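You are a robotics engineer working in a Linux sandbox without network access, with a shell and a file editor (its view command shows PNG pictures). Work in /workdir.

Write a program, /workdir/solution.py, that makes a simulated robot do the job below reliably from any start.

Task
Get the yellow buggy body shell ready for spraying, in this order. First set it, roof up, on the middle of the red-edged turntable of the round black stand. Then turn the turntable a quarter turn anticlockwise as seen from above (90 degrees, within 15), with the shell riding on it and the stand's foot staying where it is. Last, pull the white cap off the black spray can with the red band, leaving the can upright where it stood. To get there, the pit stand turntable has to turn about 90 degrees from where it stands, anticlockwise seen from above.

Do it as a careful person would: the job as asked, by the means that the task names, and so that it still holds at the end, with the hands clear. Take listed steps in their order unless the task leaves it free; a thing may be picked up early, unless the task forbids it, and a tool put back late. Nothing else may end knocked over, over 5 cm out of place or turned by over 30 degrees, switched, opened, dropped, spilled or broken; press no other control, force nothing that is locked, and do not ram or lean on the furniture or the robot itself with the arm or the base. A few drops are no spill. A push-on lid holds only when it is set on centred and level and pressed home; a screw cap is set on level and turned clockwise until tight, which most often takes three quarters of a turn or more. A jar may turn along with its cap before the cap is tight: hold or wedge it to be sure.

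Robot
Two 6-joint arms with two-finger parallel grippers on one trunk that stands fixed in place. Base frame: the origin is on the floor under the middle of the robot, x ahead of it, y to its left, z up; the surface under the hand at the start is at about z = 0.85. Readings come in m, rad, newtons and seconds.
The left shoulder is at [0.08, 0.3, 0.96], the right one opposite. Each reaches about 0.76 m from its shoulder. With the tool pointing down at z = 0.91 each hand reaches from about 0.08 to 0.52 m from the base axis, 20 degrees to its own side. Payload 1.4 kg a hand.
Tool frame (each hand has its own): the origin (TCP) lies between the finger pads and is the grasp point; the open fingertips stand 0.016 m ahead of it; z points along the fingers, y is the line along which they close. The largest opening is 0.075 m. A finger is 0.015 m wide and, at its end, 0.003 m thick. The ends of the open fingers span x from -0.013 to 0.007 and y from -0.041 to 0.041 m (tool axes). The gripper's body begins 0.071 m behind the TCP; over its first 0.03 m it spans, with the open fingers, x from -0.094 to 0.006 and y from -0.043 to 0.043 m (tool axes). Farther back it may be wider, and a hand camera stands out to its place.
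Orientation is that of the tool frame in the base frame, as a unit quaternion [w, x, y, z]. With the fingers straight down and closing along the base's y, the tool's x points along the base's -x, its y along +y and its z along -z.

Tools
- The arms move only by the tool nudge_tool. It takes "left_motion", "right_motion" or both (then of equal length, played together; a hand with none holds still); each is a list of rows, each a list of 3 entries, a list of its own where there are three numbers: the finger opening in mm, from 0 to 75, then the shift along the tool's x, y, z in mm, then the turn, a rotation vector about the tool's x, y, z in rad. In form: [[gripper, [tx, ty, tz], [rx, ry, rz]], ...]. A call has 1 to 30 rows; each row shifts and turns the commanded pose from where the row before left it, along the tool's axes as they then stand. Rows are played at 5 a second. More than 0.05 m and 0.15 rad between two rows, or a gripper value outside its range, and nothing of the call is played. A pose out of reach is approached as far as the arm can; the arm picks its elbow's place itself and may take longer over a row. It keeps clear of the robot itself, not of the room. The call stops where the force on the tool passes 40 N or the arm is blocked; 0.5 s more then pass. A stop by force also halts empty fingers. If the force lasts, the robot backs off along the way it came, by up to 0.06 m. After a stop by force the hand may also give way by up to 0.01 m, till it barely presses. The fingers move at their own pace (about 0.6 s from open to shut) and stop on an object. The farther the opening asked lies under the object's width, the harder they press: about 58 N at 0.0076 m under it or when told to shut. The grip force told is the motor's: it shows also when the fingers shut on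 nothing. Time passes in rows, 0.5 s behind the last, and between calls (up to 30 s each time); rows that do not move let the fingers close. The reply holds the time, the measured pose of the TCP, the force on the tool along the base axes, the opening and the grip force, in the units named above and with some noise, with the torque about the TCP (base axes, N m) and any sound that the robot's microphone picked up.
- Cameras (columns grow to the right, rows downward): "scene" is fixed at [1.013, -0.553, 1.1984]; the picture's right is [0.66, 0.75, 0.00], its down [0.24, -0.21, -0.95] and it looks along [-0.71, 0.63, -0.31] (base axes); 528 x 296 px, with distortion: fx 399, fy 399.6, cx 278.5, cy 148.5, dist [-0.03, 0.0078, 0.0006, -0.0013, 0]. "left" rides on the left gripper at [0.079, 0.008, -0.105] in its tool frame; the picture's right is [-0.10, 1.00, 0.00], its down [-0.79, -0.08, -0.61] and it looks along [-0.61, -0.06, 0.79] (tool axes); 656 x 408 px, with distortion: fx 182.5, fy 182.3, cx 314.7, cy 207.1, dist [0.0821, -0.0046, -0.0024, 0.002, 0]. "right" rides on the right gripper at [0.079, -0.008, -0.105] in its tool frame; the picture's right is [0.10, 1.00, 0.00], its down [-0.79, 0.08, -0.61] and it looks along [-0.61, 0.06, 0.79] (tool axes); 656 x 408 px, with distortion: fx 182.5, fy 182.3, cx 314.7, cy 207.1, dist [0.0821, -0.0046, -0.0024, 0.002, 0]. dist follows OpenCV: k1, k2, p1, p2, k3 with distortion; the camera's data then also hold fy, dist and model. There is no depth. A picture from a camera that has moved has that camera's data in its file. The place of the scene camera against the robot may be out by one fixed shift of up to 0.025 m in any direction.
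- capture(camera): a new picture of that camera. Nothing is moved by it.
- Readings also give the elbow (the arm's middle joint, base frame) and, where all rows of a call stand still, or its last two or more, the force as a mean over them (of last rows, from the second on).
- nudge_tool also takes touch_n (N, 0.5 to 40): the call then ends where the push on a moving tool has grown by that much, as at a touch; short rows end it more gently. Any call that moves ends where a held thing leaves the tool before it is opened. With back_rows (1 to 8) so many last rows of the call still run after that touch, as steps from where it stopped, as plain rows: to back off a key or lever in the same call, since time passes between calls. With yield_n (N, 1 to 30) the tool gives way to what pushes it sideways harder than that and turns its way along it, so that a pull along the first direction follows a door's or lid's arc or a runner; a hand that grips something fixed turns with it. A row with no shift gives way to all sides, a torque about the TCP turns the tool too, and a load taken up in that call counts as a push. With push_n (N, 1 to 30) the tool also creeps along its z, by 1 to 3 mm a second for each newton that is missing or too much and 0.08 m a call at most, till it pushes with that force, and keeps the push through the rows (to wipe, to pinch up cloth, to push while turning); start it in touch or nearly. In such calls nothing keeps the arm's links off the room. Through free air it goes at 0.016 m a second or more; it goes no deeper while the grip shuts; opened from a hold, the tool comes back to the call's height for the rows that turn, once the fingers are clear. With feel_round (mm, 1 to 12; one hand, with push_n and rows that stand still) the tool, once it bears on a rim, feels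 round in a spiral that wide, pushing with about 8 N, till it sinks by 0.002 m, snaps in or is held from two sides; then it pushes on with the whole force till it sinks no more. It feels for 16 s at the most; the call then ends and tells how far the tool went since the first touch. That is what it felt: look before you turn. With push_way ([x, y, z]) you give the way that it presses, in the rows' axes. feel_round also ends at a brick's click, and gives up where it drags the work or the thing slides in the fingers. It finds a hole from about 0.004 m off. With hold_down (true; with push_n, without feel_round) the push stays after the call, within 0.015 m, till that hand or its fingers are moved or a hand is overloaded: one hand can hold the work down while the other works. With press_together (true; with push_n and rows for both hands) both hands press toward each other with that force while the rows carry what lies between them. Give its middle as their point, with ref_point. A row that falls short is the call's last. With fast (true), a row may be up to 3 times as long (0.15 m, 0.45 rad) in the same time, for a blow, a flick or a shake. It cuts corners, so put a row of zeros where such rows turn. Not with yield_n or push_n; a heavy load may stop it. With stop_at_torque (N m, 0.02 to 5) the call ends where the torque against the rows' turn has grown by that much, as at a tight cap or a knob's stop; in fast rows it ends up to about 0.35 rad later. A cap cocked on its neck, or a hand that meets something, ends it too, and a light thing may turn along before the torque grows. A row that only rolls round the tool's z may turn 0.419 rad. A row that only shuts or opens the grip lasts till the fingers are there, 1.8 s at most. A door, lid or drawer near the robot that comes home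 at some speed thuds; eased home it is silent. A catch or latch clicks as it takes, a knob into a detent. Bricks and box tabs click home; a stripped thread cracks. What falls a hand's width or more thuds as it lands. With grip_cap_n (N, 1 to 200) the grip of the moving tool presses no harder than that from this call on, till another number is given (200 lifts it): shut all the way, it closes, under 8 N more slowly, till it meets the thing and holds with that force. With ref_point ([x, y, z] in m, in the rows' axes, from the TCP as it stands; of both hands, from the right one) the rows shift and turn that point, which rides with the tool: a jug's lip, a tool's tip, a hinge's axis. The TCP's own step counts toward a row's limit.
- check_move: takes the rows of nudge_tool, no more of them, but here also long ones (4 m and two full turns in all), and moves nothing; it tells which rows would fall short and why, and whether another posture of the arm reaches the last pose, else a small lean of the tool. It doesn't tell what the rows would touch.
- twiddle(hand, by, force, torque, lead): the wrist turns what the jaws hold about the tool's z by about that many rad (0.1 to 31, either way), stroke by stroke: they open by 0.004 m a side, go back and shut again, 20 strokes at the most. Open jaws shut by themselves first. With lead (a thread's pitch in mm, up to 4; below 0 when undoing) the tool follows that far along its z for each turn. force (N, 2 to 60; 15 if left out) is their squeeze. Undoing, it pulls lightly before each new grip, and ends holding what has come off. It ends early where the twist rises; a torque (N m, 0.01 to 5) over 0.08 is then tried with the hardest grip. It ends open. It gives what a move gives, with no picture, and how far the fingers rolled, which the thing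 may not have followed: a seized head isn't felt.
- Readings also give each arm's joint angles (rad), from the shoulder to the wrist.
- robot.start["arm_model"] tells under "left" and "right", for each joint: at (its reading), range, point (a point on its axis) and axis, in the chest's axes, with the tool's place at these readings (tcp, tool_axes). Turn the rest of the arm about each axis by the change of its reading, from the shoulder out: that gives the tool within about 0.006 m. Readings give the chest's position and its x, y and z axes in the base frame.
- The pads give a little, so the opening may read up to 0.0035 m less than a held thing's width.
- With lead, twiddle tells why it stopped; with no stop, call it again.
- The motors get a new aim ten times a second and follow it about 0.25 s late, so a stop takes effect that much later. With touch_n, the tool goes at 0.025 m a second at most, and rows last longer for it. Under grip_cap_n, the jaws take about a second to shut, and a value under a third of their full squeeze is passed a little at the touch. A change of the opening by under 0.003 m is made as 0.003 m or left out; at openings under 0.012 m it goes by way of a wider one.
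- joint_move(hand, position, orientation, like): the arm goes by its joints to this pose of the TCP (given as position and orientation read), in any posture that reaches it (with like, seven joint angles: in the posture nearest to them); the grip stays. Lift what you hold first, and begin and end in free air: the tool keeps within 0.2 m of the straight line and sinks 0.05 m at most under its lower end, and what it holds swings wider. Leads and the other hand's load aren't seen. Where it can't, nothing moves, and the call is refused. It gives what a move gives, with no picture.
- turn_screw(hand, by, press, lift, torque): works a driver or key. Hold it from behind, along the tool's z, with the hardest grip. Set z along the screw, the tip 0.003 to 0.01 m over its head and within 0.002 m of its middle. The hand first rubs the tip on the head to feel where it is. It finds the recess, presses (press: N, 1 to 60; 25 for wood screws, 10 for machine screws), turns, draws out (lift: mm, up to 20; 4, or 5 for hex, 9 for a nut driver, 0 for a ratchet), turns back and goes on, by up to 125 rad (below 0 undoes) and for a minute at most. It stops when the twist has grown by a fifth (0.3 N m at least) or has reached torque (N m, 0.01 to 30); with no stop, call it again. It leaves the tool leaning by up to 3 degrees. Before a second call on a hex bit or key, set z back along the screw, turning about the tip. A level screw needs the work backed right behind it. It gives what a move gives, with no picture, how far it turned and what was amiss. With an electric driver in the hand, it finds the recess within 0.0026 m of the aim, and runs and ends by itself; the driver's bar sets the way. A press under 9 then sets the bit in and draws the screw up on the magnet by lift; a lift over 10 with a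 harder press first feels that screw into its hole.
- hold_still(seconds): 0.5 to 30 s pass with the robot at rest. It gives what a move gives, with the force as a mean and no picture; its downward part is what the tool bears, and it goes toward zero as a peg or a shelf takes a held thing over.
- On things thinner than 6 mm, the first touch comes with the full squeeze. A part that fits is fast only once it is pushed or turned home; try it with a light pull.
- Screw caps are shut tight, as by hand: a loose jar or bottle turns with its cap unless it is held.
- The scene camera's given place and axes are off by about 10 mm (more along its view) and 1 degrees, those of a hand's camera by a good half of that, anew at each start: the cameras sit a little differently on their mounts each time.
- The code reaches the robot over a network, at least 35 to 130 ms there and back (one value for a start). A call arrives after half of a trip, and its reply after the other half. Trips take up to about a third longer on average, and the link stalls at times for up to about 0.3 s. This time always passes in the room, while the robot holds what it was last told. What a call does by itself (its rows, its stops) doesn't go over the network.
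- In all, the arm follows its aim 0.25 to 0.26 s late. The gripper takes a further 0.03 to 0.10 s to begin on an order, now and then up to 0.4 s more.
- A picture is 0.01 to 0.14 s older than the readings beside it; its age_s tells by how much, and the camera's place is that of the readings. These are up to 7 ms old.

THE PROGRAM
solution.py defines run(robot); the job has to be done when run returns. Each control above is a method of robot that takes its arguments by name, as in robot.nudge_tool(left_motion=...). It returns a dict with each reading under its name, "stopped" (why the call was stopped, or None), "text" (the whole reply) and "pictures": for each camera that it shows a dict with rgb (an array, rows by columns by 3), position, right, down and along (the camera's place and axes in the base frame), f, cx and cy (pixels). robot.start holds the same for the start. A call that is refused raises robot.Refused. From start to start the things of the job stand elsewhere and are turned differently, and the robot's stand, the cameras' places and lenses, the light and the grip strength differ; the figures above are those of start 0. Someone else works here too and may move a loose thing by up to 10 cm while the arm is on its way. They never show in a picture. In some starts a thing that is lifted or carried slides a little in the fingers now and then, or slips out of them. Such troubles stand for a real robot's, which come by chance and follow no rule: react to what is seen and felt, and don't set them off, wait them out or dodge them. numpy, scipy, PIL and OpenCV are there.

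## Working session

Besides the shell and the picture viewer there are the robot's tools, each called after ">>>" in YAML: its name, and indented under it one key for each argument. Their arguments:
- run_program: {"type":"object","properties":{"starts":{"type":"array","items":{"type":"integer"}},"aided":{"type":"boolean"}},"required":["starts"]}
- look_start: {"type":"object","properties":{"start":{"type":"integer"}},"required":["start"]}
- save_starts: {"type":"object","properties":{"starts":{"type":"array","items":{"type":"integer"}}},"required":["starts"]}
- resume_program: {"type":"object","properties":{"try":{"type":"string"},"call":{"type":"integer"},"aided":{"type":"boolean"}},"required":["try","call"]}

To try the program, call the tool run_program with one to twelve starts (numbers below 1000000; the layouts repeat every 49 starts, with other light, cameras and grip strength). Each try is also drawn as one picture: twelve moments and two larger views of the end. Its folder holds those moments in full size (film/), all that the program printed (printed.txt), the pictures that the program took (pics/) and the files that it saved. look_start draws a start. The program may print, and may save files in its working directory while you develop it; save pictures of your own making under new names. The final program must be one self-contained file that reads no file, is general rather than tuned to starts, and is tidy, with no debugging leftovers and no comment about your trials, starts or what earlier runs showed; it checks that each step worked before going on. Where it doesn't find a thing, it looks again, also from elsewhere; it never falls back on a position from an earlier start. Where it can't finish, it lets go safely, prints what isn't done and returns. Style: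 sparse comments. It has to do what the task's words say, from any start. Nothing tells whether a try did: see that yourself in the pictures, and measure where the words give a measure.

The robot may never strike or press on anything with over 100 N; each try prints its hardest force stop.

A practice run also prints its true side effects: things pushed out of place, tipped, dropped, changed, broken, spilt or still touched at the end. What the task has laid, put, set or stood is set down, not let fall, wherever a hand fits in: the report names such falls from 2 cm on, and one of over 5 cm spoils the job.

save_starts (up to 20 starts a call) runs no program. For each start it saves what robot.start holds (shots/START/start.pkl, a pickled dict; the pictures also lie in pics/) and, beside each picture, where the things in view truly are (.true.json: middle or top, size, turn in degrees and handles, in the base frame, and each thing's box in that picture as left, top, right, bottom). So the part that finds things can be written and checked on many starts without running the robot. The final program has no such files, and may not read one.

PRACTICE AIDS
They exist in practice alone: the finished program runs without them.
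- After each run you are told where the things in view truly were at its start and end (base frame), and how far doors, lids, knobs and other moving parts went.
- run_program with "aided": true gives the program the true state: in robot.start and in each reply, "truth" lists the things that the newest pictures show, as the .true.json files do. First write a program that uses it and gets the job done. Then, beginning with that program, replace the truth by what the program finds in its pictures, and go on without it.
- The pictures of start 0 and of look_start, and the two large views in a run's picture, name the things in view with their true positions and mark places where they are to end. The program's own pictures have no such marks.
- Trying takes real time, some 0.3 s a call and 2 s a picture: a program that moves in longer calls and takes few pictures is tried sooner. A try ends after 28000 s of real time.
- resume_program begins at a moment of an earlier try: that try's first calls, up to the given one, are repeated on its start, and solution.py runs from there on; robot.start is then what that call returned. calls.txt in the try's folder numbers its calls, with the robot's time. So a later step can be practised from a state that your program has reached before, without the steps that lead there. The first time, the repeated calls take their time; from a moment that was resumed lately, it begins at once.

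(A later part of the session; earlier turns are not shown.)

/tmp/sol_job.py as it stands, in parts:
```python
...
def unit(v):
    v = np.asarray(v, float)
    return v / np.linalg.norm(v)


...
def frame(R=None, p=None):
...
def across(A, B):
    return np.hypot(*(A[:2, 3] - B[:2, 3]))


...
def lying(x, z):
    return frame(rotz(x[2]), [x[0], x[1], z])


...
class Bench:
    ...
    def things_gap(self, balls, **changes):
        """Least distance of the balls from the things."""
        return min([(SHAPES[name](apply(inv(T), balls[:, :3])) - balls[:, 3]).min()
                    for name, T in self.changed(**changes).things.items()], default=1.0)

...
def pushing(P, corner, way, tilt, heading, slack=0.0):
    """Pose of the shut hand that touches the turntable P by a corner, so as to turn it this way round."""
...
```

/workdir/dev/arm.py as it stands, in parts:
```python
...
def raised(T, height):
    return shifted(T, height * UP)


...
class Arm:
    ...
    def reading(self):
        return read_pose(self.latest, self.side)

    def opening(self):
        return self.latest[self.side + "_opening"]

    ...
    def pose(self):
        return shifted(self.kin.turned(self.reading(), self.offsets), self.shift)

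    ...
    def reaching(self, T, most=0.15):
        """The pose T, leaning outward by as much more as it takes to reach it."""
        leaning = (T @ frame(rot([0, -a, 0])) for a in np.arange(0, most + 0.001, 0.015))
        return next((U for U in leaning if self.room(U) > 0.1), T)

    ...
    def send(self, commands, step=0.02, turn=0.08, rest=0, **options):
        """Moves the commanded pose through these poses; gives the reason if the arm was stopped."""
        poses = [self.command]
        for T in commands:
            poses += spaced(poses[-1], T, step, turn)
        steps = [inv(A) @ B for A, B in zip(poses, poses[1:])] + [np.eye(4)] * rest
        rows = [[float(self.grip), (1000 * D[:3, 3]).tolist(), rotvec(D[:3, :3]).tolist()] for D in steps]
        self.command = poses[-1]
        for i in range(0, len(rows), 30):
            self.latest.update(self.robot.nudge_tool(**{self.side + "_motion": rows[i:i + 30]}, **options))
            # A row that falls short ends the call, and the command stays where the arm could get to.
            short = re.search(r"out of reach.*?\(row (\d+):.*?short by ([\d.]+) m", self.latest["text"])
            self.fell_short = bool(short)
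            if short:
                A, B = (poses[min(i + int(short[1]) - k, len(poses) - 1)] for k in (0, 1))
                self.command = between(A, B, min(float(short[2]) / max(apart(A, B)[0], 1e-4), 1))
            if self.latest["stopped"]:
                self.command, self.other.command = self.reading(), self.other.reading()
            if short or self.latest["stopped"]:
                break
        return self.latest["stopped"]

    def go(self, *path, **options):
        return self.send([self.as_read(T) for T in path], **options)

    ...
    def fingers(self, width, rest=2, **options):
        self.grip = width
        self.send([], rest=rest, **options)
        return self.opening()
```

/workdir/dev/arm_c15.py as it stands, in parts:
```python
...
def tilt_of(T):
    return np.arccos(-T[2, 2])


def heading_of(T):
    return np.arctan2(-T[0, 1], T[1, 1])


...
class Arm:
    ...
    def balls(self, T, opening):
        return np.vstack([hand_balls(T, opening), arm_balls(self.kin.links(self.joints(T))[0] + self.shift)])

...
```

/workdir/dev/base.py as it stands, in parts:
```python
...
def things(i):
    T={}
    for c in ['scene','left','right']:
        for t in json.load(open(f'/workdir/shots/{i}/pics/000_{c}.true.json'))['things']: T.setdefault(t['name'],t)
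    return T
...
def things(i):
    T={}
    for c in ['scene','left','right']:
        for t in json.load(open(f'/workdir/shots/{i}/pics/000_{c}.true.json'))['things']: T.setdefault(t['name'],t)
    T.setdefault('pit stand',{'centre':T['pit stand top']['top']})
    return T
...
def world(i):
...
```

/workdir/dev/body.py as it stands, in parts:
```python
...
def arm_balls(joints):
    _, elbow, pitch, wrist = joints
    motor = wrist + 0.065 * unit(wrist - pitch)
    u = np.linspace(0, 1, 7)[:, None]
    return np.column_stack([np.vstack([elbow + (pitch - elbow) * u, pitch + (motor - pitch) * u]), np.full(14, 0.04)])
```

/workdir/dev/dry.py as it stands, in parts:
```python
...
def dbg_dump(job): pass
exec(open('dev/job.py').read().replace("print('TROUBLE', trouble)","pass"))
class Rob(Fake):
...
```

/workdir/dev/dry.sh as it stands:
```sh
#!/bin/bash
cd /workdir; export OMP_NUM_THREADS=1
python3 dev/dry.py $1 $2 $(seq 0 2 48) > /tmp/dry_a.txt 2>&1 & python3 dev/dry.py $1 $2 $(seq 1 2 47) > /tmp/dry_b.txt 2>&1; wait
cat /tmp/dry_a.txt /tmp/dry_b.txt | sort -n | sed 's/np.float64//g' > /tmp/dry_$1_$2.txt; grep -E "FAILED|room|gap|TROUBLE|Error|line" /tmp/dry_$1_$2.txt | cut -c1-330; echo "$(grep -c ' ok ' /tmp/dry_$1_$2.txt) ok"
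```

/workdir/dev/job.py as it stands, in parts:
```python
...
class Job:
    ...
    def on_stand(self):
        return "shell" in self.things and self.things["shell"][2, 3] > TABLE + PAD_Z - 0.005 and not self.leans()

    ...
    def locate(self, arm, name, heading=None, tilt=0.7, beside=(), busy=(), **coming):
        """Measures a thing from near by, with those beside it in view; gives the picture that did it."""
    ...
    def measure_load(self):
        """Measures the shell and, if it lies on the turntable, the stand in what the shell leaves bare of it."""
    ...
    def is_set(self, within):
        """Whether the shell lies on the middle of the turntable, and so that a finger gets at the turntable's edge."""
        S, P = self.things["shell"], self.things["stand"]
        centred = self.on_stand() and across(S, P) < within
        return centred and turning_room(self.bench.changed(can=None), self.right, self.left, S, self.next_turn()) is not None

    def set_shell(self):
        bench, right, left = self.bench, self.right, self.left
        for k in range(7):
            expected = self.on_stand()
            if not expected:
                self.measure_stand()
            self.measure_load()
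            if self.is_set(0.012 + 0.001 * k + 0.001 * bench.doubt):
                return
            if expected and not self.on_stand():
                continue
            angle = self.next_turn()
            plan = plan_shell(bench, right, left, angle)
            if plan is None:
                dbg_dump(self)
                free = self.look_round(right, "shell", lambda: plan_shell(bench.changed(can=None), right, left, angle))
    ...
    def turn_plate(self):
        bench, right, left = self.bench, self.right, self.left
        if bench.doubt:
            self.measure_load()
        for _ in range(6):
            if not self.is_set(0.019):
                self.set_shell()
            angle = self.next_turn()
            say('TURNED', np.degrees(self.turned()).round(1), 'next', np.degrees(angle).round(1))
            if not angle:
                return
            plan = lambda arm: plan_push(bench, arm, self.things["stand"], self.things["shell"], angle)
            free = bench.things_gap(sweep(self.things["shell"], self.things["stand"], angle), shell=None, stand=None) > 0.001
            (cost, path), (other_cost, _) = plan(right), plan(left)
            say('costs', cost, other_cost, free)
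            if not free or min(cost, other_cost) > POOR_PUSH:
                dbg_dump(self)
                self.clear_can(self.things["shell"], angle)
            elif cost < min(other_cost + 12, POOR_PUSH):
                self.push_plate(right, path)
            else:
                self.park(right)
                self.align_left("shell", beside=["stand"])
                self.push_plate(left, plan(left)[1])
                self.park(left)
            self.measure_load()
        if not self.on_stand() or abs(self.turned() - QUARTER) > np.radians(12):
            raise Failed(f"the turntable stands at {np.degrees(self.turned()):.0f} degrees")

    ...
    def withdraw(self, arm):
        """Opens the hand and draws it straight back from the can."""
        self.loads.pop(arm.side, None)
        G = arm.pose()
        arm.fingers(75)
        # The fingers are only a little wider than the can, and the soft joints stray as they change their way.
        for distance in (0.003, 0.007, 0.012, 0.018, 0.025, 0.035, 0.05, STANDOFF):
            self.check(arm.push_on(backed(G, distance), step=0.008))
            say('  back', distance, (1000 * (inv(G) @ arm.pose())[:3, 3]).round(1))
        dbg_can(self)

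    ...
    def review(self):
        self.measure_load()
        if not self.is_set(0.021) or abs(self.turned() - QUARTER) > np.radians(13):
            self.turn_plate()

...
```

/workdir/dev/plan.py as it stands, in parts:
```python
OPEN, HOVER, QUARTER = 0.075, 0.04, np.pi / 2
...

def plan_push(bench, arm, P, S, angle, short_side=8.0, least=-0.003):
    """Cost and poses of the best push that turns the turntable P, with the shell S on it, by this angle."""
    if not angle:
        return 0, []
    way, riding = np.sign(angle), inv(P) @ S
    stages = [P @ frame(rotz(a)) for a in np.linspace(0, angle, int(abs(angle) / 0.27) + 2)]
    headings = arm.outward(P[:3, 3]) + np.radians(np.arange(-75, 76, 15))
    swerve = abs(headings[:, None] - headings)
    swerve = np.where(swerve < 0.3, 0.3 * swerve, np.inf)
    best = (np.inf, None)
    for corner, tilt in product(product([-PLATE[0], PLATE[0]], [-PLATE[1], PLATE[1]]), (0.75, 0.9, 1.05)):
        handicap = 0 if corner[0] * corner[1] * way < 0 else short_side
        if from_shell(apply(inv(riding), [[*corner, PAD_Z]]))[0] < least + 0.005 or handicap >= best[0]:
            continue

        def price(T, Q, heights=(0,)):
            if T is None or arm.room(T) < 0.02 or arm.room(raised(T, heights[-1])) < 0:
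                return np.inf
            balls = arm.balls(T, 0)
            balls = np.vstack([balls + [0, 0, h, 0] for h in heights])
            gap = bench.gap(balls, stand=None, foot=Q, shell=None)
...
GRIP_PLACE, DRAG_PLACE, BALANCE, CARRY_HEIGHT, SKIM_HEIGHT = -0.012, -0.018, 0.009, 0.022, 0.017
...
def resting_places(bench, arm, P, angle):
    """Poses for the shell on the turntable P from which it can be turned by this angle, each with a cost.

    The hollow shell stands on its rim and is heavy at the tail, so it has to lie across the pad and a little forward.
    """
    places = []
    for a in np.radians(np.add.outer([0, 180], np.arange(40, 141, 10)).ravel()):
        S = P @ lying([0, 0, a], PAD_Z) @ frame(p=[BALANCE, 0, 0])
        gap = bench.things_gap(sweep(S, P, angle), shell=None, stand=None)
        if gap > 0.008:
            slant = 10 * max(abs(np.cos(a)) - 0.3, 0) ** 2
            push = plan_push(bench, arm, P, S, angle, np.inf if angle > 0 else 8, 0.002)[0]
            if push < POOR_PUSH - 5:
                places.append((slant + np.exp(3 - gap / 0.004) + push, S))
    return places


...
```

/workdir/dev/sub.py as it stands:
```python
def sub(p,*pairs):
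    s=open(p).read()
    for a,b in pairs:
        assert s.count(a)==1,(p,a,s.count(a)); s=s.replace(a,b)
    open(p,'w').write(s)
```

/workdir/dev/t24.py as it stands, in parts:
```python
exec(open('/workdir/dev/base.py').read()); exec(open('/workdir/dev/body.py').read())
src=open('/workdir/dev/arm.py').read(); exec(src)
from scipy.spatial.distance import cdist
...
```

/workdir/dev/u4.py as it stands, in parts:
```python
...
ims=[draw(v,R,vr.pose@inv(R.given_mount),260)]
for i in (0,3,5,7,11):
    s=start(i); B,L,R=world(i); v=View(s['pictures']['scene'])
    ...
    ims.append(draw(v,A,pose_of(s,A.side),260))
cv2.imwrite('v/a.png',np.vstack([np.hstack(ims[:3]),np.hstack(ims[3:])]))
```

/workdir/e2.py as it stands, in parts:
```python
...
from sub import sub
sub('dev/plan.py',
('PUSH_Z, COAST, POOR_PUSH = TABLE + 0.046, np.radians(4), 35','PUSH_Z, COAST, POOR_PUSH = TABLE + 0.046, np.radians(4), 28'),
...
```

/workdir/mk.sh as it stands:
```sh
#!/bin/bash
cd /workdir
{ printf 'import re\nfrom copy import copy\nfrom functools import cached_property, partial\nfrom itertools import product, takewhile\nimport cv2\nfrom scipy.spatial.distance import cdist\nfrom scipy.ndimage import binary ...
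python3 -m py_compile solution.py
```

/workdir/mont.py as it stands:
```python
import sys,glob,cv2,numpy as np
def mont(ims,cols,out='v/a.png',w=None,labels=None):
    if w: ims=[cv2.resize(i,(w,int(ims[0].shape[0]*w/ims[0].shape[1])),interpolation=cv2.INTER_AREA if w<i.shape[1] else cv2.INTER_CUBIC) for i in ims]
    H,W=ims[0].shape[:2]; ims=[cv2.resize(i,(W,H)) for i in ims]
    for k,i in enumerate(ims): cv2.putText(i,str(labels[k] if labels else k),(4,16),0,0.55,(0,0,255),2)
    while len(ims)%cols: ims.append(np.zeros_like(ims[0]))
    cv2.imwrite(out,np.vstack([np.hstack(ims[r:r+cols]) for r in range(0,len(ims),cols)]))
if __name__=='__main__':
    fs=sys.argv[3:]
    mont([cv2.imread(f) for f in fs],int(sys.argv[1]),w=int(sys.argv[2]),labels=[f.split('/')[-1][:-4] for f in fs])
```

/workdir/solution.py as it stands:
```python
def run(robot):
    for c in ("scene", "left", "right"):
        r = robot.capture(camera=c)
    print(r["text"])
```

```bash
cd /workdir && export OMP_NUM_THREADS=1 && python3 - <<'E'
import sys; sys.path.insert(0,'dev')
from sub import sub
sub('dev/body.py',
('''    _, elbow, pitch, wrist = joints
    motor = wrist + 0.065 * unit(wrist - pitch)
    u = np.linspace(0, 1, 7)[:, None]
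    return np.column_stack([np.vstack([elbow + (pitch - elbow) * u, pitch + (motor - pitch) * u]), np.full(14, 0.04)])
''','''    """Balls along the forearm and round the wrist's motor, which stands out square to its last link."""
    shoulder, elbow, pitch, wrist = joints
    motor = wrist + 0.062 * unit(np.cross(wrist - pitch, np.cross(UP, wrist - shoulder)))
    centres = np.vstack([np.linspace(elbow, pitch, 7), np.linspace(pitch, wrist, 3), np.linspace(wrist, motor, 3), motor + (pitch - wrist) / 4])
    return np.column_stack([centres, np.full(len(centres), 0.041)])
'''))
sub('dev/arm.py',
('''                self.command, self.other.command = self.reading(), self.other.reading()
''','''                self.command, self.other.command = self.reading(), self.other.reading()
            elif "leant on" in self.latest["text"]:
                self.latest["stopped"] = "the arm touched something"
'''))
sub('dev/plan.py',
("def plan_push(bench, arm, P, S, angle, short_side=8.0, least=-0.003):","def plan_push(bench, arm, P, S, angle, least=-0.003):"),
("        handicap = 0 if corner[0] * corner[1] * way < 0 else short_side\n",
 "        # A push on a short side points nearly at the axis and may drag the foot, so it serves for small turns only.\n        handicap = 0 if corner[0] * corner[1] * way < 0 else 8 if abs(angle) < 0.4 else np.inf\n"),
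("plan_push(bench, arm, P, S, angle, np.inf if angle > 0 else 8, 0.002)[0]","plan_push(bench, arm, P, S, angle, 0.002)[0]"))
sub('dev/job.py',
("centred = self.on_stand() and across(S, P) < within","centred = self.on_stand() and across(S @ frame(p=[-BALANCE, 0, 0]), P) < within"),
("self.is_set(0.012 + 0.001 * k + 0.001 * bench.doubt)","self.is_set(0.0048 + 0.0006 * k + 0.0006 * bench.doubt)"),
("if not self.is_set(0.019):","if not self.is_set(0.011):"),
("if not self.is_set(0.021) or","if not self.is_set(0.012) or"),
("""        if bench.doubt:
            self.measure_load()
""","""        if bench.doubt:
            self.locate(right, "can", tilt=0.9)
            self.measure_load()
"""),
("""                self.loads.pop(arm.side, None)
                arm.fingers(75)

""","""                if name is None and arm.opening() < 0.01:
                    arm.go(arm.reaching(raised(arm.pose(), HOVER)), step=0.01)
                self.loads.pop(arm.side, None)
                arm.fingers(75)

"""))
E
grep -n "HOVER *=\|ARM_SPACE *=\|HOVER,.*=\|ARM_SPACE,.*=\|, HOVER.*=" dev/{kin,arm,bench,plan,body}.py | head; sed -i 's/^for i in (0,3,5,7,11)/for i in (0,3)/; s/np.vstack(\[np.hstack(ims\[:3\]),np.hstack(ims\[3:\])\])/np.hstack(ims)/' dev/u4.py && python3 dev/u4.py; cp /tmp/dry_1_-.txt /tmp/dry_old.txt; time dev/dry.sh 1 -
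```

```text
dev/plan.py:1:OPEN, HOVER, QUARTER = 0.075, 0.04, np.pi / 2
dev/plan.py:2:ARM_SPACE = 0.03  # the robot keeps its arms about this much farther apart than they need
9  ok 176s cpu 10 gap ((-0.007), 'left', ['survey', 'rise']) ['plan None drag']
15  ok 153s cpu 7 gap ((0.001), 'left', ['survey', 'rise']) 
16  ok 171s cpu 8 gap ((0.002), 'left', ['survey', 'rise']) 
49 ok
real	3m58.892s
user	7m45.821s
sys	0m2.496s
```

```bash
cd /workdir && diff <(sed 's/ cpu [0-9]*//; s/ [0-9]*s / /' /tmp/dry_old.txt) <(sed 's/ cpu [0-9]*//; s/ [0-9]*s / /' /tmp/dry_1_-.txt) | grep '^[<>]' | sort -k2,2n -s | cut -c1-220; sed -n '80,200p' dev/dry.py | cut -c1-260
```

```text
< 7  ok ['SHIFT [-0.06  -0.045]']
> 7  ok ['SHIFT [-0.06 -0.06]']
< 13  ok ['SHIFT [-0.045 -0.045]']
> 13  ok ['SHIFT [-0.075 -0.03 ]']
< 16  ok 
> 16  ok gap ((0.002), 'left', ['survey', 'rise']) 
< 17  ok ['SHIFT [0.015 0.06 ]']
> 17  ok ['SHIFT [0.03  0.105]']
< 25  ok ['SHIFT [-0.06  -0.045]']
> 25  ok ['SHIFT [-0.075 -0.045]']
< 33  ok ['SHIFT [-0.075 -0.06 ]']
> 33  ok ['SHIFT [-0.09  -0.075]']
< 36  ok ['SHIFT [-0.045 -0.03 ]']
> 36  ok ['SHIFT [-0.045 -0.045]']
< 45  ok ['SHIFT [-0.06 -0.03]']
> 45  ok ['SHIFT [-0.075 -0.03 ]']
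    t=time.time(); res='ok'
    try:
        for step in (job.survey,job.set_shell,job.turn_plate,job.pull_cap,job.restore_can,job.review):
            job.attempt(step,2)
        job.park(job.left); job.park(job.right)
    except Failed as e: res=f'FAILED {step.__name__}: {e} @'+'/'.join(f.name for f in traceback.extract_tb(e.__traceback__)[3:])
    notes=[l[:60] for l in LOG if l.startswith(('TROUBLE','SHIFT','plan None'))]
    print(i,moved,res,f'{CUR["t"]:.0f}s cpu {time.time()-t:.0f}',*(['room',CUR['room']] if CUR['room'][0]<.0 else []),*(['gap',CUR['gap']] if CUR['gap'][0]<.003 else []),notes or '',flush=True)
    return job
if __name__=='__main__':
    for i in ([int(a) for a in sys.argv[3:]]): dry(i,int(sys.argv[1]),sys.argv[2])
```

View /workdir/v/a.png

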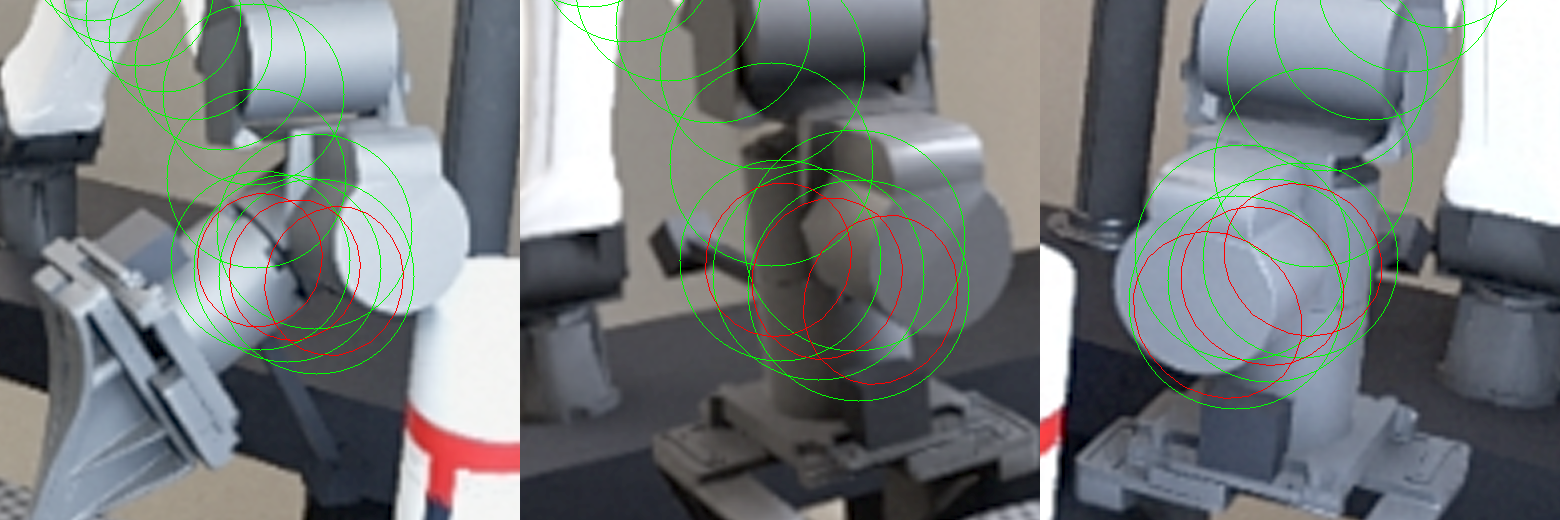

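```bash
cd /workdir && export OMP_NUM_THREADS=1 && cat > dev/u5.py <<'E'
exec(open('/workdir/dev/base.py').read())
for lay,Pp,Sp,Cp,hs,tilt in ((39,[.5233,-.0549,-180],[.519,-.0537,-129.6],[.383,.168],-32,1.05),(47,[.5717,-.108,0],[.576,-.103,50],[.517,.106],-40,.9)):
    B,L,R=world(lay)
    P=lying([*Pp[:2],np.radians(Pp[2])],TABLE); S=lying([*Sp[:2],np.radians(Sp[2])],TABLE+PAD_Z); C=lying([*Cp,0],TABLE)
    B.things.update(stand=P,shell=S,can=C)
    c=[-.055,.0385] if Pp[2]==0 else [.055,-.0385]
    T=pushing(P,c,1,tilt,np.radians(hs),.01)
    print([round(1000*B.things_gap(R.balls(raised(T,h),0),stand=None,shell=None),1) for h in (.04,.03,.02,.01,0)])
    cost,path=plan_push(B,R,P,S,np.radians(86.3)); print(cost,path and ([round(np.degrees(heading_of(T))) for T in path],np.degrees(tilt_of(path[0]))))
E
python3 dev/u5.py; ./mk.sh job
```

```text
[np.float64(-6.4), np.float64(-11.6), np.float64(-14.0), np.float64(-14.0), np.float64(-14.0)]
21.60065969351517 ([-17, -17, -17, -17, -2, 13, 28, 43, 43], np.float64(60.160568488736445))
[np.float64(9.0), np.float64(1.9), np.float64(-3.9), np.float64(-7.6), np.float64(-8.6)]
8.23315591709213 ([-24, -24, -24, -9, 6, 6, 21, 36, 36], np.float64(51.56620156177409))
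```

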